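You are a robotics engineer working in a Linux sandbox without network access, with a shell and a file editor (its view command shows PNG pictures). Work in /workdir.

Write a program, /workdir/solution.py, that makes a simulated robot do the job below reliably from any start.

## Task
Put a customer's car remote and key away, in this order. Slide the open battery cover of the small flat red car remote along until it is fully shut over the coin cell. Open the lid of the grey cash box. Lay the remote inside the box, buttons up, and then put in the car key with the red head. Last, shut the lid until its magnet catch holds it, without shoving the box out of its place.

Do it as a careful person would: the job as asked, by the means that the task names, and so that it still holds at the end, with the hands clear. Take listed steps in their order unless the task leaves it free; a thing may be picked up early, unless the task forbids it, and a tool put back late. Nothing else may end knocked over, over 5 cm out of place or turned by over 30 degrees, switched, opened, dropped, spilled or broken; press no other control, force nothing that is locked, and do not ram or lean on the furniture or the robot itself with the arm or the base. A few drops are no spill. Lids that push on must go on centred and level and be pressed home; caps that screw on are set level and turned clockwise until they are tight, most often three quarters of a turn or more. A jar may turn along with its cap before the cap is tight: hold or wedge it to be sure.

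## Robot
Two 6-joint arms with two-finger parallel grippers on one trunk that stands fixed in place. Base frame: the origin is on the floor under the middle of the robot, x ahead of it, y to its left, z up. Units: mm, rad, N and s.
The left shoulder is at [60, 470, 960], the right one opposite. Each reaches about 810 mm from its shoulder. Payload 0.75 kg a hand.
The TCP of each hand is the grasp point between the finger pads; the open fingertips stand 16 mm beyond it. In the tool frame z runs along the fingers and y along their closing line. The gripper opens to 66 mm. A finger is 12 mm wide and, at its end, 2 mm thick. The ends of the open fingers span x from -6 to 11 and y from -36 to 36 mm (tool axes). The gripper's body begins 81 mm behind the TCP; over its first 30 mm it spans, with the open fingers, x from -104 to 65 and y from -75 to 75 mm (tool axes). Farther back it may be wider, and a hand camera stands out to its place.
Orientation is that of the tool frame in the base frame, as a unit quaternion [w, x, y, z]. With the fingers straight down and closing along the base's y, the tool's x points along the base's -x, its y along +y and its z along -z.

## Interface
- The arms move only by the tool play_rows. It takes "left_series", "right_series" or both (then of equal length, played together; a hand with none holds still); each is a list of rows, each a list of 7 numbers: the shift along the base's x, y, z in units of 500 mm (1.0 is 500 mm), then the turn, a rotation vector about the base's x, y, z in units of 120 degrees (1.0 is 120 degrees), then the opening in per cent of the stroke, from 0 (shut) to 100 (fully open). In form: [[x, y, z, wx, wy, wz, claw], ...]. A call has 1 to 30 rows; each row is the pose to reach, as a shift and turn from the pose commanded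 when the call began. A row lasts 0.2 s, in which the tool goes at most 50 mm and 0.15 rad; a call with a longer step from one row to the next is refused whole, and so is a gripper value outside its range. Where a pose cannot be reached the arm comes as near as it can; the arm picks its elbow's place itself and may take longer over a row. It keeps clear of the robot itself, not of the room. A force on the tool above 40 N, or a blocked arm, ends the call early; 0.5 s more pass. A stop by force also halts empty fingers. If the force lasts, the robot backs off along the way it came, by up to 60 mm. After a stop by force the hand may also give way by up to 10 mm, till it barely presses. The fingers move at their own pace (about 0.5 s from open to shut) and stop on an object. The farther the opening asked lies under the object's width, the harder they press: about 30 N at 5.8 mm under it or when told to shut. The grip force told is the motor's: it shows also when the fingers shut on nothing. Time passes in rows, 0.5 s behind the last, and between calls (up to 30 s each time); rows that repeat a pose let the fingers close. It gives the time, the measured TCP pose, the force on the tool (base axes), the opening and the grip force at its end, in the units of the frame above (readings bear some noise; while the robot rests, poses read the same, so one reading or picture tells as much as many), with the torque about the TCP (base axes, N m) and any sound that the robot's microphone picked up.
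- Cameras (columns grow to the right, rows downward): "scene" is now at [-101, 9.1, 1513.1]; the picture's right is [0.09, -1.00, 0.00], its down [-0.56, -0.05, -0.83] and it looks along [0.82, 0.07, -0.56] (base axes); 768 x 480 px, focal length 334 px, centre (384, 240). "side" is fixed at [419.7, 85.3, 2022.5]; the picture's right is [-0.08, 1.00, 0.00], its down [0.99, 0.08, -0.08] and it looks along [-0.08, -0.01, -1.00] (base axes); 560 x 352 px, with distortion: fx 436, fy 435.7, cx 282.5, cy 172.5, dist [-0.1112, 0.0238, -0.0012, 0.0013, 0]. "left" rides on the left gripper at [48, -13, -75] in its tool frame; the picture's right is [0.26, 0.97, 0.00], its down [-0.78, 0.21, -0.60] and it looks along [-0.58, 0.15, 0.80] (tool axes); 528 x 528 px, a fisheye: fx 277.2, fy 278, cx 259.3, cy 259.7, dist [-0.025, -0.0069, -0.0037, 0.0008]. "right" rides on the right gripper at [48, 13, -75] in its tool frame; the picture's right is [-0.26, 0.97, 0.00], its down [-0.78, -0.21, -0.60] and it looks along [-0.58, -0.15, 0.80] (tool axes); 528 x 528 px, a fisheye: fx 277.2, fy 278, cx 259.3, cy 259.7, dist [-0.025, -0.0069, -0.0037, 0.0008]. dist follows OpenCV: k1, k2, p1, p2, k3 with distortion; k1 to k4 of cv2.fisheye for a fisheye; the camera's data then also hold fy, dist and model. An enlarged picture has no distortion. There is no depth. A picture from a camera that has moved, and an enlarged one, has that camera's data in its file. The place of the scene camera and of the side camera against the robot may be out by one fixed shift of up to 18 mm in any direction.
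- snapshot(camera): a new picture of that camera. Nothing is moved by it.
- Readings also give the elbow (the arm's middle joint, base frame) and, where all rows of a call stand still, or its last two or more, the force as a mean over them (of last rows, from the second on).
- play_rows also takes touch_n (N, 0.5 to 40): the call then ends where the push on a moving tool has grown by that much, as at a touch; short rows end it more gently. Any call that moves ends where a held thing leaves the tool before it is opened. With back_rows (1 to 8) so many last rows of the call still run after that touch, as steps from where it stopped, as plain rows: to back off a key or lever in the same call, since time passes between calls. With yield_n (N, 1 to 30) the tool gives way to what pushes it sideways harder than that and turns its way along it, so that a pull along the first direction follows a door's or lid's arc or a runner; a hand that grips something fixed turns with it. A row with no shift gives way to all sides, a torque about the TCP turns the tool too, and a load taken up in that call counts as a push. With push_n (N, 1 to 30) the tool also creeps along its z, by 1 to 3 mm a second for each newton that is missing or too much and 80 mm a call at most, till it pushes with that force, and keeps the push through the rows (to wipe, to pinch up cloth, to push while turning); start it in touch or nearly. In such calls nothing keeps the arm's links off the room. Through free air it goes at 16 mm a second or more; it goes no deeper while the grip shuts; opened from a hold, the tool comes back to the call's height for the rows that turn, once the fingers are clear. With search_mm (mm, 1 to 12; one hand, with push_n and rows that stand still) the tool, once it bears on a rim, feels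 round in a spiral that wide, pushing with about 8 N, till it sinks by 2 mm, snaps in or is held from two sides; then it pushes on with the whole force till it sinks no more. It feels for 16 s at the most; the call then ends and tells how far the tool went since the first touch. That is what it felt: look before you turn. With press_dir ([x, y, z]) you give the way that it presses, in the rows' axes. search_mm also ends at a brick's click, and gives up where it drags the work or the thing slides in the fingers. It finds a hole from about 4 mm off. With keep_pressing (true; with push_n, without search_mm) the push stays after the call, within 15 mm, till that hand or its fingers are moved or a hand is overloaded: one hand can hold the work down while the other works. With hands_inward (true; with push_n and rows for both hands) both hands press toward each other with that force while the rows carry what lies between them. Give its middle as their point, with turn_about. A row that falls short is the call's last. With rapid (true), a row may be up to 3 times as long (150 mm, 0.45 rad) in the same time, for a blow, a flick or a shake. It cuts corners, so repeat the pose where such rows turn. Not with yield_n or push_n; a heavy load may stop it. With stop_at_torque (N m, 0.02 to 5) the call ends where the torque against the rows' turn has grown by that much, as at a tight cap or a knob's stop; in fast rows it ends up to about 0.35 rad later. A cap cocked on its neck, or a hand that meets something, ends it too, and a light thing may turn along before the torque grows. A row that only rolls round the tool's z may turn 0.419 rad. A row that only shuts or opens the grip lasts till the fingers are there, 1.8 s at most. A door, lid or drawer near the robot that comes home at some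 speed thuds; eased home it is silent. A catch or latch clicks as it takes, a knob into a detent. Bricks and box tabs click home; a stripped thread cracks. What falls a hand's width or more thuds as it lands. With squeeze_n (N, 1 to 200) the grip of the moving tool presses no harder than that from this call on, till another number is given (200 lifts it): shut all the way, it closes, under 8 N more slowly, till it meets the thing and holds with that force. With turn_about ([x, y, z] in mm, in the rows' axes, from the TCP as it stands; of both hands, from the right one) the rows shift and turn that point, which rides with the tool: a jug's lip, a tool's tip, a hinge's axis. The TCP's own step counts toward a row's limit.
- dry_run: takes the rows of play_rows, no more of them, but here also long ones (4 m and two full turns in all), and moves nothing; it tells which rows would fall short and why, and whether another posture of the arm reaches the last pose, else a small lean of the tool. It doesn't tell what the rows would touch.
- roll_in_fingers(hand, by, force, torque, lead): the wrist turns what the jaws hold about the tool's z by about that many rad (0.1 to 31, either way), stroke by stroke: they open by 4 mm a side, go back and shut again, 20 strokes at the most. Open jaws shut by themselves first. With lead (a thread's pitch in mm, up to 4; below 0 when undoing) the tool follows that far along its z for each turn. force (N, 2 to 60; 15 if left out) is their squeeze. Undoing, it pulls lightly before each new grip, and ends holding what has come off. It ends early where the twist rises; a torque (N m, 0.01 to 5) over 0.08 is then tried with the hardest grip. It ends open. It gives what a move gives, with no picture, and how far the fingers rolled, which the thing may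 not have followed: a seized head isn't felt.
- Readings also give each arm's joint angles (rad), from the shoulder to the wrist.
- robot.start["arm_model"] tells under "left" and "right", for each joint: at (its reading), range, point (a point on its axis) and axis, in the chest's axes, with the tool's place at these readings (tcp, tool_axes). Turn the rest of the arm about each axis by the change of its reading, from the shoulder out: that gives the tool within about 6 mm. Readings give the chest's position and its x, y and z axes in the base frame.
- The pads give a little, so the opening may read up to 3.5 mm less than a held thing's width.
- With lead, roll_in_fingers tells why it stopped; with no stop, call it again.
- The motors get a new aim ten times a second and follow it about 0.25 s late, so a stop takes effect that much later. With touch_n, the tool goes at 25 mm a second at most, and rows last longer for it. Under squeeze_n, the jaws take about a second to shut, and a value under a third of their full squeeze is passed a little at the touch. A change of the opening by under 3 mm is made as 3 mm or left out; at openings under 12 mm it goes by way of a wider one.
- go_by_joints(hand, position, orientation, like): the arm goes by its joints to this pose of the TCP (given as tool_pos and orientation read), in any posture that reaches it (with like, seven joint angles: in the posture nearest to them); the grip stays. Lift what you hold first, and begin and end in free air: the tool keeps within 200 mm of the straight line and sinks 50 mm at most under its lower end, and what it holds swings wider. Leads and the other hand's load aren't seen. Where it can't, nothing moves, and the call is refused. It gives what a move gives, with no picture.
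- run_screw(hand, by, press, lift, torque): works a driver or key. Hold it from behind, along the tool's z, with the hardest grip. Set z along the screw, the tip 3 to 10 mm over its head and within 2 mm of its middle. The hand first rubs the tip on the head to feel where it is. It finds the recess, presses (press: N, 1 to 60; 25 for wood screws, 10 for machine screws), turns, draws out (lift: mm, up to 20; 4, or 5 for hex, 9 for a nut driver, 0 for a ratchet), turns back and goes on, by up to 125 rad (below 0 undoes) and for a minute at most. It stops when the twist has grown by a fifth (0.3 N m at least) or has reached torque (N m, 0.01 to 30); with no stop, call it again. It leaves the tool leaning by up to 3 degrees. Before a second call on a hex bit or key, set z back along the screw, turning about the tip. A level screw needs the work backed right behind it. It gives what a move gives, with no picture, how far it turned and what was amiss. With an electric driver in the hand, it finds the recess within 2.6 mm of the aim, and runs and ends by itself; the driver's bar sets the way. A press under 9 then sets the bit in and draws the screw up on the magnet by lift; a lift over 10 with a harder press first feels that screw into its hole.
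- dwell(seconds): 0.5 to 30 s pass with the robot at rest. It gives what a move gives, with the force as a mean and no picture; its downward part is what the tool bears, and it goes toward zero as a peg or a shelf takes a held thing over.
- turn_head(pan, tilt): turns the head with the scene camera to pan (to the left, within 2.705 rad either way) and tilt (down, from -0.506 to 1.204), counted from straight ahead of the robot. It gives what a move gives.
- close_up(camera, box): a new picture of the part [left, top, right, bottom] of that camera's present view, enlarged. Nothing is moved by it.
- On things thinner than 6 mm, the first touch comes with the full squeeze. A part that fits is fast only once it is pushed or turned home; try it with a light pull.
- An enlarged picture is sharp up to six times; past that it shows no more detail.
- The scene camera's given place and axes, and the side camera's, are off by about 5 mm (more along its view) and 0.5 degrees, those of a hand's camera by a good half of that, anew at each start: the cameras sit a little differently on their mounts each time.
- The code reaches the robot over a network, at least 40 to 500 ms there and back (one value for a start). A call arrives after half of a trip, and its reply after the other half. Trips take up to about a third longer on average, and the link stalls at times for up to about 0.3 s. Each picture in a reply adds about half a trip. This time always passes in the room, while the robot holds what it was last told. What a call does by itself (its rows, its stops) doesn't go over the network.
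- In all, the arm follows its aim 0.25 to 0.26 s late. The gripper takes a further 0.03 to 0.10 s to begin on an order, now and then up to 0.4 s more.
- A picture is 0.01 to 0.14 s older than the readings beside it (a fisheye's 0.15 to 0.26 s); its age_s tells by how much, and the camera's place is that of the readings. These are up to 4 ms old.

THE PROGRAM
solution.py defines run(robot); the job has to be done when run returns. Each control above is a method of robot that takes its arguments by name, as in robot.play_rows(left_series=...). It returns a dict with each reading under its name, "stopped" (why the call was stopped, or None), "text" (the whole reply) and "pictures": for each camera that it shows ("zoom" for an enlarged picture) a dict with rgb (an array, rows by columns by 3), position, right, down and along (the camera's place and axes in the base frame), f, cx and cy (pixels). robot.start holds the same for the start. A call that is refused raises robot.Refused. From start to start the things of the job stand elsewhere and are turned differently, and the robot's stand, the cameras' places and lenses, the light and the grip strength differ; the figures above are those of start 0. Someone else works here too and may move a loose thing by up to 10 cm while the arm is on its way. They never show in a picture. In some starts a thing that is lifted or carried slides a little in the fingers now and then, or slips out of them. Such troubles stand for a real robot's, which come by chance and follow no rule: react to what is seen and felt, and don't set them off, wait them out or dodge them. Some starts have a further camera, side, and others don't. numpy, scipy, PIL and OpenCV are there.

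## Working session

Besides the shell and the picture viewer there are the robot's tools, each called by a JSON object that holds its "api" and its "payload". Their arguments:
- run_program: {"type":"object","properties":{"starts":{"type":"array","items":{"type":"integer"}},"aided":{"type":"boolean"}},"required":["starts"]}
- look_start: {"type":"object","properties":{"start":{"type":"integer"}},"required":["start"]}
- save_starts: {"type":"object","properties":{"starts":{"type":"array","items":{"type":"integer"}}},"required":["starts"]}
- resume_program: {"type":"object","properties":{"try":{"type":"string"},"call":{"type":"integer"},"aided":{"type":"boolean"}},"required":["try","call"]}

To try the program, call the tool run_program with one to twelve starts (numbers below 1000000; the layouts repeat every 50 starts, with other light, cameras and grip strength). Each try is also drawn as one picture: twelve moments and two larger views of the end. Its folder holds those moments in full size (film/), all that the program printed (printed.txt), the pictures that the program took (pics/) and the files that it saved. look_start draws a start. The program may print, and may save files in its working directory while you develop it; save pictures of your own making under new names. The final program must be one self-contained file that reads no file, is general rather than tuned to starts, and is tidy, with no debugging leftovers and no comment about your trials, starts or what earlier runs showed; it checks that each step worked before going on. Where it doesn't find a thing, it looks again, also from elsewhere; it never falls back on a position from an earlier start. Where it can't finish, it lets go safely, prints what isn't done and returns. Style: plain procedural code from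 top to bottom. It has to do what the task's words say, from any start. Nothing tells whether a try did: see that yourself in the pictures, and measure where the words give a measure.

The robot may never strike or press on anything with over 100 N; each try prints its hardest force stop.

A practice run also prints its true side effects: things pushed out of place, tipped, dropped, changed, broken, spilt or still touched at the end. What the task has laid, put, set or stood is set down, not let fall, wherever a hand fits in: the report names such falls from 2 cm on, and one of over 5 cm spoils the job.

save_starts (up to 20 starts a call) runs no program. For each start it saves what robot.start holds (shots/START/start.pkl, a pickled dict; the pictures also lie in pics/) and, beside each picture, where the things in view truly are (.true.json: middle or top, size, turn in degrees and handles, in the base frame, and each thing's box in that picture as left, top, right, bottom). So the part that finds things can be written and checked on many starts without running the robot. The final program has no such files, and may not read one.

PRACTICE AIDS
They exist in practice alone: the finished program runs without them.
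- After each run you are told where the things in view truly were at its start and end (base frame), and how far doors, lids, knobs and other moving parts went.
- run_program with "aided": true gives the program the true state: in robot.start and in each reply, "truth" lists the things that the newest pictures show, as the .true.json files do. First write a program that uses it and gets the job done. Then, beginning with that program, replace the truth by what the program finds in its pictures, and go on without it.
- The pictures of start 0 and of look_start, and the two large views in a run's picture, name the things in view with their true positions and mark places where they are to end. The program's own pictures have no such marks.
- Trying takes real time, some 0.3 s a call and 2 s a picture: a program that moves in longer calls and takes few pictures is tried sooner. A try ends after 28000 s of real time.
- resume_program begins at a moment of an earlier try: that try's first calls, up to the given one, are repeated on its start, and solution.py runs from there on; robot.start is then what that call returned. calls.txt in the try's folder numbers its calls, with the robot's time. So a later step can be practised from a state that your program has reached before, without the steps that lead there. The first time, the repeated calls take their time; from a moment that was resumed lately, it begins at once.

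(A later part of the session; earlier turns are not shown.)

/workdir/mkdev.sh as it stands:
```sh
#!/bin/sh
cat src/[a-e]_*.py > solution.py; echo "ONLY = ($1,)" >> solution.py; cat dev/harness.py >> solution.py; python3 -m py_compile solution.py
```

{"api": "run_program", "payload": {"starts": [12,93], "aided": true}}

```text
start 12: the program ran to its end; ended at 123 s after 63 calls; force stops 0; side effects: none; picture: runs/062_start12/film.png
truly, at the start (base frame, mm): red car remote battery cover middle [440.0, -135.0, 894.0], slid to 24.0 (shut 0.0, open 24.0); cash box lid middle [518.0, 80.0, 956.0], turned to -0.0 degrees (shut 0.0, open 105.0); red car remote middle [439.0, -136.0, 886.0], turned 122.0 degrees; car key middle [381.0, 175.0, 883.0], turned -3.0 degrees; blister pack middle [451.0, 429.0, 884.0], turned -88.0 degrees; blister pack middle [450.0, 519.0, 884.0], turned -87.0 degrees; blister pack middle [451.0, 609.0, 884.0], turned -91.0 degrees; access card middle [497.0, -372.0, 883.0], turned -91.0 degrees; battery pack middle [520.0, -620.0, 906.0], turned -82.0 degrees; card tray middle [530.0, -320.0, 886.0], turned -90.0 degrees; access card middle [563.0, -372.0, 883.0], turned -89.0 degrees; access card middle [497.0, -268.0, 883.0], turned -91.0 degrees; battery pack middle [510.0, -730.0, 906.0], turned -95.0 degrees; access card middle [563.0, -268.0, 883.0], turned -90.0 degrees; coin cell middle [420.0, -148.0, 890.0], turned 122.0 degrees
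truly, at the end (base frame, mm): red car remote battery cover middle [440.0, -135.0, 894.0], slid to 24.0 (shut 0.0, open 24.0); cash box lid middle [662.0, 71.0, 1014.0], turned to 105.0 degrees (shut 0.0, open 105.0); red car remote middle [439.0, -136.0, 886.0], turned 122.0 degrees; cash box top [532.0, 70.0, 884.0], turned -90.0 degrees; car key middle [381.0, 175.0, 883.0], turned -3.0 degrees; blister pack middle [450.0, 519.0, 884.0], turned -87.0 degrees; blister pack middle [451.0, 429.0, 884.0], turned -88.0 degrees; blister pack middle [451.0, 609.0, 884.0], turned -91.0 degrees; access card middle [497.0, -372.0, 883.0], turned -91.0 degrees; battery pack middle [520.0, -620.0, 906.0], turned -82.0 degrees; card tray middle [530.0, -320.0, 886.0], turned -90.0 degrees; access card middle [563.0, -372.0, 883.0], turned -89.0 degrees; access card middle [497.0, -268.0, 883.0], turned -91.0 degrees; battery pack middle [510.0, -730.0, 906.0], turned -95.0 degrees; access card middle [563.0, -268.0, 883.0], turned -90.0 degrees; coin cell middle [420.0, -148.0, 890.0], turned 122.0 degrees
truly, parts that move: red car remote battery cover slides from 0 (shut) to 24 (open) mm: 24 at the start, 24 to 24 on the way, 24 at the end; cash box lid turns from 0 (shut) to 105 (open) degrees: -0 at the start, -0 to 105 on the way, 105 at the end; red car remote unlock button slides from 0 (shut) to 2 (open) mm: -0 at the start, -0 to -0 on the way, -0 at the end; label printer print button slides from 0 (shut) to 2 (open) mm: -0 at the start, -0 to -0 on the way, -0 at the end; red car remote lock button slides from 0 (shut) to 2 (open) mm: -0 at the start, -0 to -0 on the way, -0 at the end; label printer lid turns from 0 (shut) to 100 (open) degrees: -0 at the start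, -0 to -0 on the way, -0 at the end; electronics bench cards drawer slides from 0 (shut) to 330 (open) mm: 0 at the start, 0 to 0 on the way, 0 at the end; heat sealer arm turns from 0 (shut) to 28 (open) degrees: -0 at the start, -0 to -0 on the way, -0 at the end
39 hold_box l True 0 lid -0.0; 70 break_catch r True 2 lid 19.0; 81 ajar 21 lid 21.7; 123 == open-box True [532 70 -90]

start 93: the program ran to its end; ended at 229 s after 104 calls; force stops 0; side effects: none; picture: runs/062_start93/film.png
truly, at the start (base frame, mm): red car remote battery cover middle [455.0, -207.0, 894.0], slid to 24.0 (shut 0.0, open 24.0); cash box lid middle [429.0, -8.0, 956.0], turned to -0.0 degrees (shut 0.0, open 105.0); red car remote middle [453.0, -207.0, 886.0], turned 92.0 degrees; car key middle [524.0, 225.0, 883.0], turned -133.0 degrees; blister pack middle [450.0, 470.0, 884.0], turned -87.0 degrees; blister pack middle [450.0, 560.0, 884.0], turned -90.0 degrees; blister pack middle [451.0, 379.0, 884.0], turned -88.0 degrees; coin cell middle [431.0, -207.0, 890.0], turned 92.0 degrees; red car remote unlock button middle [477.0, -197.0, 896.0], slid to -0.0 (shut 0.0, open 2.0); red car remote lock button middle [477.0, -216.0, 896.0], slid to -0.0 (shut 0.0, open 2.0); cash box middle [431.0, -7.0, 906.0], turned -48.0 degrees; access card middle [497.0, -318.0, 883.0], turned -91.0 degrees; card tray middle [530.0, -370.0, 886.0], turned -90.0 degrees; access card middle [563.0, -318.0, 883.0], turned -90.0 degrees; access card middle [497.0, -422.0, 883.0], turned -91.0 degrees
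truly, at the end (base frame, mm): red car remote battery cover middle [455.0, -207.0, 894.0], slid to 24.0 (shut 0.0, open 24.0); cash box lid middle [565.0, 87.0, 1014.0], turned to 105.0 degrees (shut 0.0, open 105.0); red car remote middle [453.0, -207.0, 886.0], turned 92.0 degrees; cash box top [470.0, -2.0, 884.0], turned -47.0 degrees; car key middle [524.0, 225.0, 883.0], turned -133.0 degrees; blister pack middle [450.0, 470.0, 884.0], turned -87.0 degrees; blister pack middle [450.0, 560.0, 884.0], turned -90.0 degrees; blister pack middle [451.0, 379.0, 884.0], turned -88.0 degrees; access card middle [497.0, -422.0, 883.0], turned -91.0 degrees; access card middle [497.0, -318.0, 883.0], turned -91.0 degrees; card tray middle [530.0, -370.0, 886.0], turned -90.0 degrees; access card middle [563.0, -422.0, 883.0], turned -89.0 degrees; battery pack middle [520.0, -670.0, 906.0], turned -82.0 degrees; coin cell middle [431.0, -207.0, 890.0], turned 92.0 degrees; red car remote lock button middle [477.0, -216.0, 896.0], slid to -0.0 (shut 0.0, open 2.0); access card middle [563.0, -318.0, 883.0], turned -90.0 degrees
truly, parts that move: red car remote battery cover slides from 0 (shut) to 24 (open) mm: 24 at the start, 24 to 24 on the way, 24 at the end; cash box lid turns from 0 (shut) to 105 (open) degrees: -0 at the start, -0 to 105 on the way, 105 at the end; red car remote unlock button slides from 0 (shut) to 2 (open) mm: -0 at the start, -0 to -0 on the way, -0 at the end; red car remote lock button slides from 0 (shut) to 2 (open) mm: -0 at the start, -0 to -0 on the way, -0 at the end; label printer print button slides from 0 (shut) to 2 (open) mm: -0 at the start, -0 to -0 on the way, -0 at the end; electronics bench cards drawer slides from 0 (shut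) to 330 (open) mm: 0 at the start, 0 to 0 on the way, 0 at the end; heat sealer arm turns from 0 (shut) to 28 (open) degrees: -0 at the start, -0 to -0 on the way, -0 at the end; label printer lid turns from 0 (shut) to 100 (open) degrees: -0 at the start, -0 to -0 on the way, -0 at the end
63 hold_box l True 0 lid -0.0; 87 break_catch r True 1 lid -0.0; 101 sight#12 box NONE q0.39 lid9 d [0. 0. 0.] tilt [0. 0. 0.] tip [-173.8  -10.   173.8]; 106 == open-box False [453 -6 -46]; 154 hold_box l True 1 lid -0.0; 174 break_catch r True 2 lid 18.6; 193 ajar 21 lid 21.4; 229 == open-box True [470 -2 -47]
```

```bash
cd /workdir; for r in 129 84 87 89 82 85; do echo "--- $r"; awk '/== shut-bat/{exit} {print}' runs/060_start$r/log.txt | awk '/cover [0-9]/{n++} n>=2' | grep -v sight | cut -c1-110 | head -24; done
```

```text
--- 129
   50 cover 4.0 4.0
   52  move r at [-3.3 22.4 26.5] w50.4 g0 F[-14 -16   0] e [ 1.4  0.3 -2.4]
   54  move r at [-4.6 22.1 18.4] w50.4 g0 F[-15 -16   0] e [0.3 0.1 0.6]
   56  move r at [-4.6 22.1 11.2] w50.4 g0 F[ 2  3 12] e [0.3 0.1 0.4]
   58  stay r at [-3.8 20.9 11.5] w44.3 g0 F[ 0 -1  6]
   59  grip 38 r at [-4.2 21.9 12. ] w40.3 g6 F[1 2 3]
   61  grip 35 r at [-3.8 22.4 12.1] w37.8 g10 F[-3 -2  6]
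   62  grip 32 r at [-4.  22.5 12.8] w33.0 g7 F[ 1 -1  6]
   62 STOP stopped in row 1 (right hand): the force on the tool passed its limit at 40 N (the reading
   62 HEARD thud, click
   63  grip 29 r at [-4.5 22.3 15. ] w42.0 g0 F[ 5  6 -2]
   65  grip 26 r at [-4.4 22.5 15.2] w26.2 g0 F[1 4 0]
   66  stay r at [-7.3 20.6 17.1] w46.2 g0 F[-8 -9 -4]
   68  move r at [-9.8 18.1 51.6] w46.2 g0 F[ 1  1 -8] e [-2.5 -2.5  9.5]
   69  move r at [-5.3 14.8 64.3] w65.9 g0 F[12 16 -4] e [-2.4 -1.6  8.4]
   69 cover -0.3 0.0
   72  move r at [ -5.7  31.9 118.6] w65.9 g0 F[  2   2 -10] e [-3.9 -4.6 14.1]
--- 84
   55 cover 4.4 4.0
   59  move r at [ 0.3 21.5 27.8] w49.9 g0 F[  0 -16   0] e [ 0.3 -0.6 -0.2]
   61  move r at [ 1.6 22.9 15.6] w49.9 g0 F[0 2 4] e [ 1.6  0.9 -1.4]
   62  move r at [ 1.4 22.  11.5] w49.9 g0 F[ 1  2 14] e [1.4 0.  1.5]
   64  stay r at [ 1.6 21.7 11.9] w44.5 g2 F[0 0 2]
   66  grip 38 r at [ 1.5 22.  12.3] w40.6 g10 F[0 5 4]
   68  grip 35 r at [ 1.6 22.3 12.7] w36.8 g7 F[0 4 3]
   68 STOP stopped in row 3 (right hand): the held thing left the tool; the commanded pose is now the
   68 HEARD thud
   70  grip 32 r at [ 2.  22.8 13.1] w32.0 g3 F[ 0 -4  2]
   72  grip 29 r at [ 2.1 22.7 13.2] w30.7 g12 F[ 0 -3  1]
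   74  stay r at [ 1.9 21.6 14.1] w45.8 g0 F[ 0  0 -4]
   76  move r at [ 1.9 18.  44. ] w45.8 g0 F[ -1   0 -10] e [ 0.  -3.6  4.8]
   77  move r at [ 0.8 13.1 57.7] w65.9 g0 F[ 1 14 -4] e [ 0.8 -3.3  2.7]
   77 cover 0.1 0.0
   80  move r at [ -1.4  15.1 100.6] w65.9 g0 F[-1 -1 -8] e [-1.2 -2.9  3.2]
--- 87
   53 cover 4.2 4.0
   56  move r at [ 0.1 22.2 29. ] w50.2 g0 F[ -4 -15  -1] e [0.1 0.1 1. ]
   58  move r at [-0.1 21.5 18.8] w50.2 g0 F[ 0 -1  6] e [-0.1 -0.5  1.8]
   60  move r at [ 0.4 22.  10.5] w49.8 g0 F[-2 -1 16] e [0.4 0.  0.5]
   62  stay r at [ 0.5 21.7 11.2] w44.8 g2 F[-1 -6  8]
   64  grip 38 r at [ 0.5 21.7 11.5] w40.7 g6 F[-1 -5  7]
   70  grip 35 r at [ 0.5 22.  11.5] w39.5 g11 F[-1 -3  7]
   72  grip 32 r at [ 0.4 21.8 11.8] w33.4 g7 F[-1 -6 10]
   72 STOP stopped in row 2 (right hand): the held thing left the tool; the commanded pose is now the
   72 HEARD thud
   73  grip 29 r at [ 0.3 21.6 13.9] w29.6 g0 F[-1 -1  2]
   75  stay r at [-1.  18.1 14.9] w46.4 g0 F[-1 -7 -1]
   76  move r at [-2.8 14.9 43. ] w46.4 g0 F[ 0  0 -9] e [-1.8 -3.2  3.1]
   78  move r at [-2.  13.1 57.1] w65.7 g0 F[ 3 13 -4] e [-2.  -3.4  2.1]
   78 cover -0.2 0.0
   81  move r at [-3.2 19.7 98.9] w65.7 g0 F[ 1 -1 -9] e [-1.2 -1.3  2.1]
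--- 89
   41 cover 4.7 4.7
   44  move r at [-2.1 22.8 29.4] w49.9 g0 F[  4 -16   0] e [2.6 0.7 0.5]
   46  move r at [-4.4 18.1 15. ] w49.9 g0 F[-1  4  6] e [ 0.5 -3.9 -2.9]
   47  move r at [-4.5 21.5 11.4] w50.5 g1 F[  4 -13  10] e [ 0.5 -0.5  0.5]
   48  stay r at [-4.8 22.1 12. ] w45.9 g5 F[-2  3  7]
   50  grip 38 r at [-3.7 22.8 12.8] w38.8 g2 F[  2 -11   1]
   51  grip 35 r at [-3.5 22.9 12.8] w36.0 g5 F[ 1 -6  3]
   52  grip 32 r at [-3.4 23.  12.9] w33.8 g8 F[ 0 -7  2]
   52 STOP stopped in row 2 (right hand): the held thing left the tool; the commanded pose is now the
   52 HEARD thud
   53  grip 29 r at [-3.1 23.6 15. ] w29.4 g0 F[ 1 -4 -2]
   55  stay r at [-1.5 27.8 17.4] w46.2 g0 F[-2  6 -4]
   56  move r at [-0.5 35.1 51.2] w46.2 g0 F[  0   0 -10] e [1.  7.3 8.8]
   58  move r at [-3.1 23.7 63.9] w66.0 g0 F[-5 23 -1] e [-0.2  7.2  8. ]
   58 cover -0.2 0.0
   60  move r at [ -0.   44.5 109.7] w66.0 g0 F[ 0 -2 -9] e [0.7 6.  6.5]
--- 82
   42 cover 4.1 4.0
   44  move r at [-0.5 22.8 27.3] w49.9 g0 F[-1  2  6] e [-0.5  0.6 -0.7]
   46  move r at [ 0.2 21.6 16.8] w49.9 g0 F[-1  1  6] e [ 0.2 -0.4 -0.2]
   47  move r at [ 0.2 21.3 11.2] w50.1 g0 F[ 2  0 12] e [ 0.2 -0.7  1.2]
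   48  stay r at [-0.2 20.7 11.6] w44.9 g3 F[-3  4  8]
   54  grip 38 r at [-0.1 21.  11.9] w42.3 g12 F[1 0 5]
   56  grip 35 r at [ 0.6 21.1 12.4] w35.0 g0 F[0 1 6]
   57  grip 32 r at [ 0.5 21.  12.4] w34.0 g8 F[0 1 7]
   57 HEARD thud
   59  grip 29 r at [ 0.7 21.3 12.5] w31.3 g5 F[0 0 7]
   60  stay r at [ 1.  21.  12.3] w46.5 g0 F[ 0 -1 -4]
   62  move r at [ 0.4 21.1 36.9] w46.5 g0 F[-1  0 -9] e [-0.6  0.  -0.4]
   63  move r at [ 0.4 16.  54.9] w65.5 g0 F[ 1  1 -8] e [ 0.4 -0.5 -0.1]
   63 cover -0.2 0.0
   65  move r at [ 0.6 27.4 94.1] w65.5 g0 F[-1 -1 -9] e [-0.7  0.5  0.2]
--- 85
   90 cover 3.3 3.9
   93  move r at [-0.2 23.3 28.9] w50.1 g0 F[-2 -2  6] e [-0.2  1.2  0.9]
   96  move r at [ 1.  21.7 16. ] w50.1 g0 F[13  3 -1] e [ 1.  -0.3 -1. ]
   98  move r at [-0.9 21.6 11. ] w50.2 g0 F[-1  0 14] e [-0.9 -0.4  1. ]
   99  stay r at [-0.9 19.9 11.3] w44.1 g1 F[-5 -2 10]
  101  grip 38 r at [-1.2 20.1 11.4] w41.3 g13 F[-7 -3 10]
  107  grip 35 r at [-1.6 21.  11.7] w39.3 g13 F[2 1 6]
  107 HEARD thud
  109  grip 32 r at [-2.2 21.9 12.6] w30.9 g6 F[5 1 6]
  110  stay r at [-2.3 22.3 12.2] w45.6 g0 F[-1 -1  0]
  112  move r at [-0.5 22.9 32.9] w45.6 g0 F[ 0 -1 -8] e [ 1.8  0.6 -4.4]
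  114  move r at [ 0.5 17.5 51. ] w65.7 g0 F[-1  1 -9] e [ 0.5  1.1 -4. ]
  114 cover 0.0 0.0
  117  move r at [ 3.6 24.1 89.9] w65.7 g0 F[ 0 -1 -8] e [ 0.6 -1.2 -1.2]
```

```bash
cd /workdir; sh mkdev.sh 0,1,2,3,4,5
```

```text
(no output)
```

{"api": "run_program", "payload": {"starts": [130,94,95,96,97,98,99,100,101,102,103,104], "aided": true}}

```text
start 130: the program ran to its end; ended at 436 s after 193 calls; force stops 1, the hardest at 40 N; side effects: none; picture: runs/063_start130/film.png
truly, at the start (base frame, mm): red car remote battery cover middle [499.0, -125.0, 894.0], slid to 24.0 (shut 0.0, open 24.0); cash box lid middle [505.0, 29.0, 956.0], turned to -0.0 degrees (shut 0.0, open 105.0); red car remote middle [501.0, -125.0, 886.0], turned -90.0 degrees; car key middle [527.0, 308.0, 883.0], turned 26.0 degrees; blister pack middle [500.0, 519.0, 884.0], turned -87.0 degrees; blister pack middle [501.0, 429.0, 884.0], turned -88.0 degrees; blister pack middle [501.0, 609.0, 884.0], turned -91.0 degrees; access card middle [547.0, -372.0, 883.0], turned -91.0 degrees; battery pack middle [570.0, -620.0, 906.0], turned -82.0 degrees; card tray middle [580.0, -320.0, 886.0], turned -90.0 degrees; access card middle [547.0, -268.0, 883.0], turned -91.0 degrees; access card middle [613.0, -372.0, 883.0], turned -89.0 degrees; battery pack middle [560.0, -730.0, 906.0], turned -95.0 degrees
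truly, at the end (base frame, mm): red car remote battery cover middle [500.0, 58.0, 898.0], slid to 0.0 (shut 0.0, open 24.0); cash box lid middle [510.0, 26.0, 956.0], turned to -0.0 degrees (shut 0.0, open 105.0); red car remote middle [479.0, 49.0, 890.0], turned -67.0 degrees; cash box top [510.0, 24.0, 884.0], turned -169.0 degrees; car key middle [573.0, 11.0, 887.0], turned -67.0 degrees; blister pack middle [501.0, 429.0, 884.0], turned -88.0 degrees; blister pack middle [500.0, 519.0, 884.0], turned -87.0 degrees; blister pack middle [501.0, 609.0, 884.0], turned -91.0 degrees; access card middle [547.0, -372.0, 883.0], turned -91.0 degrees; battery pack middle [570.0, -620.0, 906.0], turned -82.0 degrees; access card middle [547.0, -268.0, 883.0], turned -91.0 degrees; card tray middle [580.0, -320.0, 886.0], turned -90.0 degrees; access card middle [613.0, -372.0, 883.0], turned -89.0 degrees
truly, parts that move: red car remote battery cover slides from 0 (shut) to 24 (open) mm: 24 at the start, -0 to 24 on the way, 0 at the end; cash box lid turns from 0 (shut) to 105 (open) degrees: -0 at the start, -0 to 105 on the way, -0 at the end; red car remote lock button slides from 0 (shut) to 2 (open) mm: -0 at the start, -0 to -0 on the way, -0 at the end; red car remote unlock button slides from 0 (shut) to 2 (open) mm: -0 at the start, -0 to -0 on the way, -0 at the end; label printer print button slides from 0 (shut) to 2 (open) mm: -0 at the start, -0 to -0 on the way, -0 at the end; electronics bench cards drawer slides from 0 (shut) to 330 (open) mm: 0 at the start, 0 to 0 on the way, 0 at the end; label printer lid turns from 0 (shut) to 100 (open) degrees: -0 at the start, -0 to -0 on the way, -0 at the end; heat sealer arm turns from 0 (shut) to 28 (open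) degrees: -0 at the start, -0 to -0 on the way, -0 at the end
30 sight#5 remote NONE q0.45 lid0 d [0. 0. 0.] tilt [0. 0. 0.] tip [15.8 13.7 96.2]; 30 == shut-bat False [505 27 -168]; 47 sight#7 remote NONE q0.28 lid0 d [0. 0. 0.] tilt [0. 0. 0.] tip [15.6 13.8 97.9]; 47 == shut-bat False [505 27 -168]; 67 cover 24.0 24.0; 79 cover 3.7 3.9; 99 STOP stopped in row 1 (right hand): the force on the tool passed its limit at 40 N (the reading; 99 HEARD thud; 105 cover -0.3 0.0; 108 == shut-bat True [505 27 -168]; 167 carry remote r c5 True; 197 hold_box r True 0 lid -0.0; 215 break_catch l True 1 lid 18.4; 228 ajar 20 lid 20.6; 268 == open-box True [509 15 -166]; 320 carry remote r c3 True; 320 == layi-rem True [510 14 -166]; 380 carry key l c5 True; 380 == putt-key True [512 15 -166]; 416 HEARD click; 434 == shut-box True [510 24 -169]; 434 == leav-box True [510 24 -169]

start 94: the program ran to its end; ended at 347 s after 174 calls; force stops 0; side effects: none; picture: runs/063_start94/film.png
truly, at the start (base frame, mm): red car remote battery cover middle [463.0, -209.0, 894.0], slid to 24.0 (shut 0.0, open 24.0); cash box lid middle [463.0, -38.0, 956.0], turned to -0.0 degrees (shut 0.0, open 105.0); red car remote middle [465.0, -209.0, 886.0], turned -90.0 degrees; car key middle [630.0, 276.0, 883.0], turned -151.0 degrees; blister pack middle [500.0, 469.0, 884.0], turned -87.0 degrees; blister pack middle [501.0, 559.0, 884.0], turned -91.0 degrees; blister pack middle [501.0, 379.0, 884.0], turned -88.0 degrees; access card middle [547.0, -422.0, 883.0], turned -91.0 degrees; red car remote unlock button middle [441.0, -219.0, 896.0], slid to -0.0 (shut 0.0, open 2.0); access card middle [547.0, -318.0, 883.0], turned -91.0 degrees; red car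 remote lock button middle [441.0, -200.0, 896.0], slid to -0.0 (shut 0.0, open 2.0); card tray middle [580.0, -370.0, 886.0], turned -90.0 degrees; coin cell middle [487.0, -209.0, 890.0], turned -90.0 degrees; access card middle [613.0, -422.0, 883.0], turned -89.0 degrees; battery pack middle [570.0, -670.0, 906.0], turned -82.0 degrees; access card middle [613.0, -318.0, 883.0], turned -90.0 degrees
truly, at the end (base frame, mm): red car remote battery cover middle [427.0, -10.0, 898.0], slid to 0.0 (shut 0.0, open 24.0); cash box lid middle [462.0, -41.0, 956.0], turned to -0.0 degrees (shut 0.0, open 105.0); red car remote middle [422.0, -32.0, 890.0], turned -13.0 degrees; car key middle [497.0, -48.0, 887.0], turned 168.0 degrees; blister pack middle [500.0, 469.0, 884.0], turned -87.0 degrees; blister pack middle [501.0, 559.0, 884.0], turned -91.0 degrees; blister pack middle [501.0, 379.0, 884.0], turned -88.0 degrees; access card middle [547.0, -422.0, 883.0], turned -91.0 degrees; access card middle [547.0, -318.0, 883.0], turned -91.0 degrees; card tray middle [580.0, -370.0, 886.0], turned -90.0 degrees; access card middle [613.0, -422.0, 883.0], turned -89.0 degrees; battery pack middle [570.0, -670.0, 906.0], turned -82.0 degrees
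truly, parts that move: red car remote battery cover slides from 0 (shut) to 24 (open) mm: 24 at the start, -0 to 24 on the way, 0 at the end; cash box lid turns from 0 (shut) to 105 (open) degrees: -0 at the start, -0 to 105 on the way, -0 at the end; red car remote unlock button slides from 0 (shut) to 2 (open) mm: -0 at the start, -0 to -0 on the way, -0 at the end; red car remote lock button slides from 0 (shut) to 2 (open) mm: -0 at the start, -0 to -0 on the way, -0 at the end; electronics bench cards drawer slides from 0 (shut) to 330 (open) mm: 0 at the start, 0 to 0 on the way, 0 at the end; label printer print button slides from 0 (shut) to 2 (open) mm: -0 at the start, -0 to -0 on the way, -0 at the end; heat sealer arm turns from 0 (shut) to 28 (open) degrees: -0 at the start, -0 to -0 on the way, -0 at the end; label printer lid turns from 0 (shut) to 100 (open) degrees: -0 at the start, -0 to -0 on the way, -0 at the end
28 cover 24.0 24.0; 39 cover 3.8 4.1; 48 HEARD thud; 55 cover -0.1 0.0; 57 == shut-bat True [463 -36 -12]; 87 hold_box l True 0 lid -0.0; 106 break_catch r True 1 lid 19.2; 118 ajar 21 lid 21.4; 154 == open-box True [471 -21 -12]; 204 carry remote r c1 True; 204 == layi-rem True [469 -21 -12]; 216 carry key l c6 False; 216 == putt-key False [469 -21 -12]; 261 carry key l c6 True; 261 == putt-key True [469 -21 -12]; 298 HEARD click; 312 == shut-box True [460 -26 -12]; 346 move_box off [-0.1 -3.2] -0.7; 346 == leav-box True [463 -39 -12]

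start 95: the program ran to its end; ended at 346 s after 180 calls; force stops 0; side effects: none; picture: runs/063_start95/film.png
truly, at the start (base frame, mm): red car remote battery cover middle [427.0, -156.0, 894.0], slid to 24.0 (shut 0.0, open 24.0); cash box lid middle [518.0, 80.0, 956.0], turned to -0.0 degrees (shut 0.0, open 105.0); red car remote middle [427.0, -155.0, 886.0], turned 10.0 degrees; car key middle [353.0, 216.0, 883.0], turned -58.0 degrees; blister pack middle [451.0, 429.0, 884.0], turned -88.0 degrees; blister pack middle [450.0, 519.0, 884.0], turned -87.0 degrees; blister pack middle [451.0, 609.0, 884.0], turned -91.0 degrees; access card middle [497.0, -372.0, 883.0], turned -91.0 degrees; battery pack middle [520.0, -620.0, 906.0], turned -82.0 degrees; card tray middle [530.0, -320.0, 886.0], turned -90.0 degrees; access card middle [563.0, -372.0, 883.0], turned -89.0 degrees; access card middle [497.0, -268.0, 883.0], turned -91.0 degrees; red car remote lock button middle [422.0, -180.0, 896.0], slid to -0.0 (shut 0.0, open 2.0); red car remote unlock button middle [441.0, -177.0, 896.0], slid to -0.0 (shut 0.0, open 2.0); battery pack middle [510.0, -730.0, 906.0], turned -95.0 degrees; access card middle [563.0, -268.0, 883.0], turned -90.0 degrees
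truly, at the end (base frame, mm): red car remote battery cover middle [555.0, 85.0, 898.0], slid to 0.0 (shut 0.0, open 24.0); cash box lid middle [523.0, 85.0, 956.0], turned to -0.0 degrees (shut 0.0, open 105.0); red car remote middle [544.0, 65.0, 890.0], turned -30.0 degrees; car key middle [530.0, 149.0, 887.0], turned 10.0 degrees; blister pack middle [451.0, 429.0, 884.0], turned -88.0 degrees; blister pack middle [450.0, 519.0, 884.0], turned -87.0 degrees; blister pack middle [451.0, 609.0, 884.0], turned -91.0 degrees; access card middle [498.0, -372.0, 883.0], turned -91.0 degrees; battery pack middle [520.0, -620.0, 906.0], turned -82.0 degrees; card tray middle [531.0, -320.0, 886.0], turned -90.0 degrees; access card middle [499.0, -268.0, 883.0], turned -92.0 degrees; access card middle [564.0, -373.0, 883.0], turned -89.0 degrees; battery pack middle [510.0, -730.0, 906.0], turned -95.0 degrees; access card middle [565.0, -269.0, 883.0], turned -91.0 degrees
truly, parts that move: red car remote battery cover slides from 0 (shut) to 24 (open) mm: 24 at the start, -0 to 24 on the way, 0 at the end; cash box lid turns from 0 (shut) to 105 (open) degrees: -0 at the start, -0 to 105 on the way, -0 at the end; red car remote lock button slides from 0 (shut) to 2 (open) mm: -0 at the start, -0 to -0 on the way, -0 at the end; red car remote unlock button slides from 0 (shut) to 2 (open) mm: -0 at the start, -0 to -0 on the way, -0 at the end; label printer print button slides from 0 (shut) to 2 (open) mm: -0 at the start, -0 to -0 on the way, -0 at the end; label printer lid turns from 0 (shut) to 100 (open) degrees: -0 at the start, -0 to -0 on the way, -0 at the end; electronics bench cards drawer slides from 0 (shut) to 330 (open) mm: 0 at the start, 0 to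 0 on the way, 0 at the end; heat sealer arm turns from 0 (shut) to 28 (open) degrees: -0 at the start, -0 to -0 on the way, -0 at the end
28 cover 24.4 24.0; 38 cover 4.1 3.9; 54 HEARD thud; 60 cover 0.0 0.0; 62 == shut-bat True [520 80 -90]; 86 hold_box l True 0 lid -0.0; 115 HEARD click; 127 break_catch r True 3 lid 16.9; 139 ajar 19 lid 19.8; 183 == open-box True [534 74 -92]; 221 carry remote r c8 True; 221 == layi-rem True [534 74 -92]; 273 carry key l c1 True; 273 == putt-key True [535 73 -91]; 310 HEARD click; 317 == shut-box True [514 72 -84]; 346 move_box off [5.6 5.1] 0.1; 346 == leav-box True [526 85 -90]

start 96: the program ran to its end; ended at 389 s after 189 calls; force stops 0; side effects: none; picture: runs/063_start96/film.png
truly, at the start (base frame, mm): red car remote battery cover middle [346.0, -251.0, 894.0], slid to 24.0 (shut 0.0, open 24.0); cash box lid middle [455.0, -84.0, 956.0], turned to -0.0 degrees (shut 0.0, open 105.0); red car remote middle [347.0, -252.0, 886.0], turned -120.0 degrees; cash box top [455.0, -86.0, 884.0], turned -169.0 degrees; car key middle [529.0, 216.0, 883.0], turned -39.0 degrees; blister pack middle [451.0, 509.0, 884.0], turned -91.0 degrees; blister pack middle [450.0, 419.0, 884.0], turned -87.0 degrees; red car remote lock button middle [331.0, -232.0, 896.0], slid to -0.0 (shut 0.0, open 2.0); red car remote unlock button middle [321.0, -248.0, 896.0], slid to -0.0 (shut 0.0, open 2.0); coin cell middle [366.0, -263.0, 890.0], turned -120.0 degrees; blister pack middle [451.0, 329.0, 884.0], turned -88.0 degrees; cash box middle [455.0, -86.0, 906.0], turned -169.0 degrees; access card middle [497.0, -368.0, 883.0], turned -91.0 degrees; key record middle [450.0, 780.0, 880.0], its own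 corners [[336.0, 648.0, 880.0], [545.0, 633.0, 880.0], [564.0, 912.0, 880.0], [355.0, 927.0, 880.0]], 100% lying open
truly, at the end (base frame, mm): red car remote battery cover middle [454.0, -88.0, 898.0], slid to 0.0 (shut 0.0, open 24.0); cash box lid middle [456.0, -85.0, 956.0], turned to -0.0 degrees (shut 0.0, open 105.0); red car remote middle [477.0, -87.0, 890.0], turned 92.0 degrees; car key middle [400.0, -122.0, 887.0], turned -89.0 degrees; blister pack middle [451.0, 509.0, 884.0], turned -91.0 degrees; blister pack middle [450.0, 419.0, 884.0], turned -87.0 degrees; access card middle [497.0, -472.0, 883.0], turned -91.0 degrees; blister pack middle [451.0, 329.0, 884.0], turned -88.0 degrees; access card middle [497.0, -368.0, 883.0], turned -91.0 degrees; card tray middle [530.0, -420.0, 886.0], turned -90.0 degrees; access card middle [563.0, -472.0, 883.0], turned -89.0 degrees; access card middle [563.0, -368.0, 883.0], turned -90.0 degrees; battery pack middle [520.0, -720.0, 906.0], turned -82.0 degrees; key record middle [450.0, 780.0, 880.0], its own corners [[336.0, 648.0, 880.0], [545.0, 633.0, 880.0], [564.0, 912.0, 880.0], [355.0, 927.0, 880.0]], 100% lying open
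truly, parts that move: red car remote battery cover slides from 0 (shut) to 24 (open) mm: 24 at the start, -0 to 24 on the way, 0 at the end; cash box lid turns from 0 (shut) to 105 (open) degrees: -0 at the start, -0 to 105 on the way, -0 at the end; red car remote lock button slides from 0 (shut) to 2 (open) mm: -0 at the start, -0 to -0 on the way, -0 at the end; red car remote unlock button slides from 0 (shut) to 2 (open) mm: -0 at the start, -0 to -0 on the way, -0 at the end; label printer print button slides from 0 (shut) to 2 (open) mm: -0 at the start, -0 to -0 on the way, -0 at the end; electronics bench cards drawer slides from 0 (shut) to 330 (open) mm: 0 at the start, 0 to 0 on the way, 0 at the end; label printer lid turns from 0 (shut) to 100 (open) degrees: -0 at the start, -0 to -0 on the way, -0 at the end; heat sealer arm turns from 0 (shut) to 28 (open) degrees: -0 at the start, -0 to -0 on the way, -0 at the end
35 cover 24.4 24.0; 46 cover 4.0 3.9; 62 STOP stopped in row 1 (right hand): the held thing left the tool; the commanded pose is now the; 62 HEARD thud, click; 68 cover -0.3 0.0; 70 == shut-bat True [455 -86 -169]; 120 carry remote r c2 True; 145 hold_box r True 0 lid -0.0; 162 break_catch l True 1 lid 19.3; 172 ajar 21 lid 21.5; 208 == open-box True [464 -98 -170]; 255 carry remote r c1 True; 255 == layi-rem True [464 -98 -170]; 301 carry key l c6 True; 301 == putt-key True [464 -97 -170]; 333 HEARD click; 351 == shut-box True [464 -94 -171]; 388 move_box off [ 1.5 -1.3] 0.3; 388 == leav-box True [456 -87 -169]

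start 97: the program ran to its end; ended at 401 s after 194 calls; force stops 1, the hardest at 40 N; side effects: none; picture: runs/063_start97/film.png
truly, at the start (base frame, mm): red car remote battery cover middle [350.0, -24.0, 894.0], slid to 24.0 (shut 0.0, open 24.0); cash box lid middle [513.0, 21.0, 956.0], turned to -0.0 degrees (shut 0.0, open 105.0); red car remote middle [351.0, -24.0, 886.0], turned -94.0 degrees; car key middle [571.0, 343.0, 883.0], turned -110.0 degrees; access card middle [497.0, -372.0, 883.0], turned -91.0 degrees; battery pack middle [520.0, -620.0, 906.0], turned -82.0 degrees; red car remote lock button middle [328.0, -13.0, 896.0], slid to -0.0 (shut 0.0, open 2.0); card tray middle [530.0, -320.0, 886.0], turned -90.0 degrees; red car remote unlock button middle [326.0, -32.0, 896.0], slid to -0.0 (shut 0.0, open 2.0); access card middle [563.0, -372.0, 883.0], turned -89.0 degrees; access card middle [497.0, -268.0, 883.0], turned -91.0 degrees; coin cell middle [373.0, -26.0, 890.0], turned -94.0 degrees; battery pack middle [510.0, -730.0, 906.0], turned -95.0 degrees; cash box middle [515.0, 21.0, 906.0], turned -93.0 degrees; access card middle [563.0, -268.0, 883.0], turned -90.0 degrees; blister pack middle [451.0, 429.0, 884.0], turned -88.0 degrees
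truly, at the end (base frame, mm): red car remote battery cover middle [496.0, 72.0, 898.0], slid to 0.0 (shut 0.0, open 24.0); cash box lid middle [509.0, 14.0, 956.0], turned to -0.0 degrees (shut 0.0, open 105.0); red car remote middle [518.0, 70.0, 890.0], turned 84.0 degrees; car key middle [513.0, 10.0, 887.0], turned 147.0 degrees; blister pack middle [451.0, 429.0, 884.0], turned -88.0 degrees; blister pack middle [450.0, 519.0, 884.0], turned -87.0 degrees; access card middle [497.0, -372.0, 883.0], turned -91.0 degrees; blister pack middle [451.0, 609.0, 884.0], turned -91.0 degrees; battery pack middle [520.0, -620.0, 906.0], turned -82.0 degrees; card tray middle [530.0, -320.0, 886.0], turned -90.0 degrees; access card middle [563.0, -372.0, 883.0], turned -89.0 degrees; access card middle [497.0, -268.0, 883.0], turned -91.0 degrees; battery pack middle [510.0, -730.0, 906.0], turned -95.0 degrees; access card middle [563.0, -268.0, 883.0], turned -90.0 degrees
truly, parts that move: red car remote battery cover slides from 0 (shut) to 24 (open) mm: 24 at the start, -0 to 24 on the way, 0 at the end; cash box lid turns from 0 (shut) to 105 (open) degrees: -0 at the start, -0 to 105 on the way, -0 at the end; red car remote lock button slides from 0 (shut) to 2 (open) mm: -0 at the start, -0 to -0 on the way, -0 at the end; red car remote unlock button slides from 0 (shut) to 2 (open) mm: -0 at the start, -0 to -0 on the way, -0 at the end; label printer print button slides from 0 (shut) to 2 (open) mm: -0 at the start, -0 to -0 on the way, -0 at the end; electronics bench cards drawer slides from 0 (shut) to 330 (open) mm: 0 at the start, 0 to 0 on the way, 0 at the end; heat sealer arm turns from 0 (shut) to 28 (open) degrees: -0 at the start, -0 to -0 on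 the way, -0 at the end; label printer lid turns from 0 (shut) to 100 (open) degrees: -0 at the start, -0 to -0 on the way, -0 at the end
71 carry remote r c1 True; 88 cover 24.3 24.0; 98 cover 4.2 4.0; 116 HEARD thud; 122 cover 0.4 0.0; 124 == shut-bat True [515 21 -93]; 153 hold_box r True 0 lid -0.0; 178 break_catch l True 1 lid 21.6; 190 ajar 24 lid 23.7; 231 == open-box True [532 22 -87]; 276 carry remote l c3 True; 276 == layi-rem True [536 18 -87]; 320 carry key l c5 True; 320 == putt-key True [536 16 -87]; 360 HEARD click; 366 == shut-box True [521 26 -85]; 387 STOP stopped in row 5 (left hand): the force on the tool passed its limit at 40 N (the readings; 398 move_box off [-4.7 -6.9] -0.4; 398 == leav-box True [511 14 -93]

start 98: the program ran to its end; ended at 323 s after 168 calls; force stops 0; side effects: none; picture: runs/063_start98/film.png
truly, at the start (base frame, mm): red car remote battery cover middle [410.0, -158.0, 894.0], slid to 24.0 (shut 0.0, open 24.0); cash box lid middle [480.0, 38.0, 956.0], turned to -0.0 degrees (shut 0.0, open 105.0); red car remote middle [411.0, -159.0, 886.0], turned -110.0 degrees; car key middle [487.0, 352.0, 883.0], turned 149.0 degrees; blister pack middle [451.0, 429.0, 884.0], turned -88.0 degrees; blister pack middle [450.0, 519.0, 884.0], turned -87.0 degrees; blister pack middle [451.0, 609.0, 884.0], turned -91.0 degrees; access card middle [497.0, -372.0, 883.0], turned -91.0 degrees; battery pack middle [520.0, -620.0, 906.0], turned -82.0 degrees; card tray middle [530.0, -320.0, 886.0], turned -90.0 degrees; access card middle [563.0, -372.0, 883.0], turned -89.0 degrees; access card middle [497.0, -268.0, 883.0], turned -91.0 degrees; red car remote unlock button middle [385.0, -160.0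, 896.0], slid to -0.0 (shut 0.0, open 2.0); battery pack middle [510.0, -730.0, 906.0], turned -95.0 degrees; coin cell middle [432.0, -166.0, 890.0], turned -110.0 degrees; red car remote lock button middle [392.0, -142.0, 896.0], slid to -0.0 (shut 0.0, open 2.0)
truly, at the end (base frame, mm): red car remote battery cover middle [490.0, 33.0, 898.0], slid to 0.0 (shut 0.0, open 24.0); cash box lid middle [481.0, 36.0, 956.0], turned to -0.0 degrees (shut 0.0, open 105.0); red car remote middle [479.0, 13.0, 890.0], turned -30.0 degrees; cash box top [483.0, 35.0, 884.0], turned -110.0 degrees; car key middle [491.0, 98.0, 887.0], turned 151.0 degrees; blister pack middle [451.0, 429.0, 884.0], turned -88.0 degrees; blister pack middle [450.0, 519.0, 884.0], turned -87.0 degrees; blister pack middle [451.0, 609.0, 884.0], turned -91.0 degrees; access card middle [497.0, -372.0, 883.0], turned -91.0 degrees; battery pack middle [520.0, -620.0, 906.0], turned -82.0 degrees; card tray middle [530.0, -320.0, 886.0], turned -90.0 degrees; access card middle [497.0, -268.0, 883.0], turned -91.0 degrees; access card middle [563.0, -372.0, 883.0], turned -89.0 degrees; battery pack middle [510.0, -730.0, 906.0], turned -95.0 degrees; access card middle [563.0, -268.0, 883.0], turned -90.0 degrees
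truly, parts that move: red car remote battery cover slides from 0 (shut) to 24 (open) mm: 24 at the start, -0 to 24 on the way, 0 at the end; cash box lid turns from 0 (shut) to 105 (open) degrees: -0 at the start, -0 to 105 on the way, -0 at the end; red car remote unlock button slides from 0 (shut) to 2 (open) mm: -0 at the start, -0 to -0 on the way, -0 at the end; red car remote lock button slides from 0 (shut) to 2 (open) mm: -0 at the start, -0 to -0 on the way, -0 at the end; label printer print button slides from 0 (shut) to 2 (open) mm: -0 at the start, -0 to -0 on the way, -0 at the end; electronics bench cards drawer slides from 0 (shut) to 330 (open) mm: 0 at the start, 0 to 0 on the way, 0 at the end; heat sealer arm turns from 0 (shut) to 28 (open) degrees: -0 at the start, -0 to -0 on the way, -0 at the end; label printer lid turns from 0 (shut) to 100 (open) degrees: -0 at the start, -0 to -0 on the way, -0 at the end
30 cover 24.5 24.0; 40 cover 4.2 4.0; 53 HEARD thud; 59 cover 0.0 0.0; 61 == shut-bat True [482 37 -109]; 87 hold_box r True 0 lid -0.0; 109 break_catch l True 1 lid 20.4; 122 ajar 22 lid 22.2; 162 == open-box True [496 42 -110]; 212 carry remote r c1 True; 212 == layi-rem True [496 42 -110]; 252 carry key l c2 True; 252 == putt-key True [497 40 -110]; 282 HEARD click; 293 == shut-box True [491 42 -112]; 323 move_box off [ 0.5 -2.3] -2.0; 323 == leav-box True [483 35 -110]

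start 99: the program ran to its end; ended at 956 s after 433 calls; force stops 1, the hardest at 40 N; side effects: none; picture: runs/063_start99/film.png
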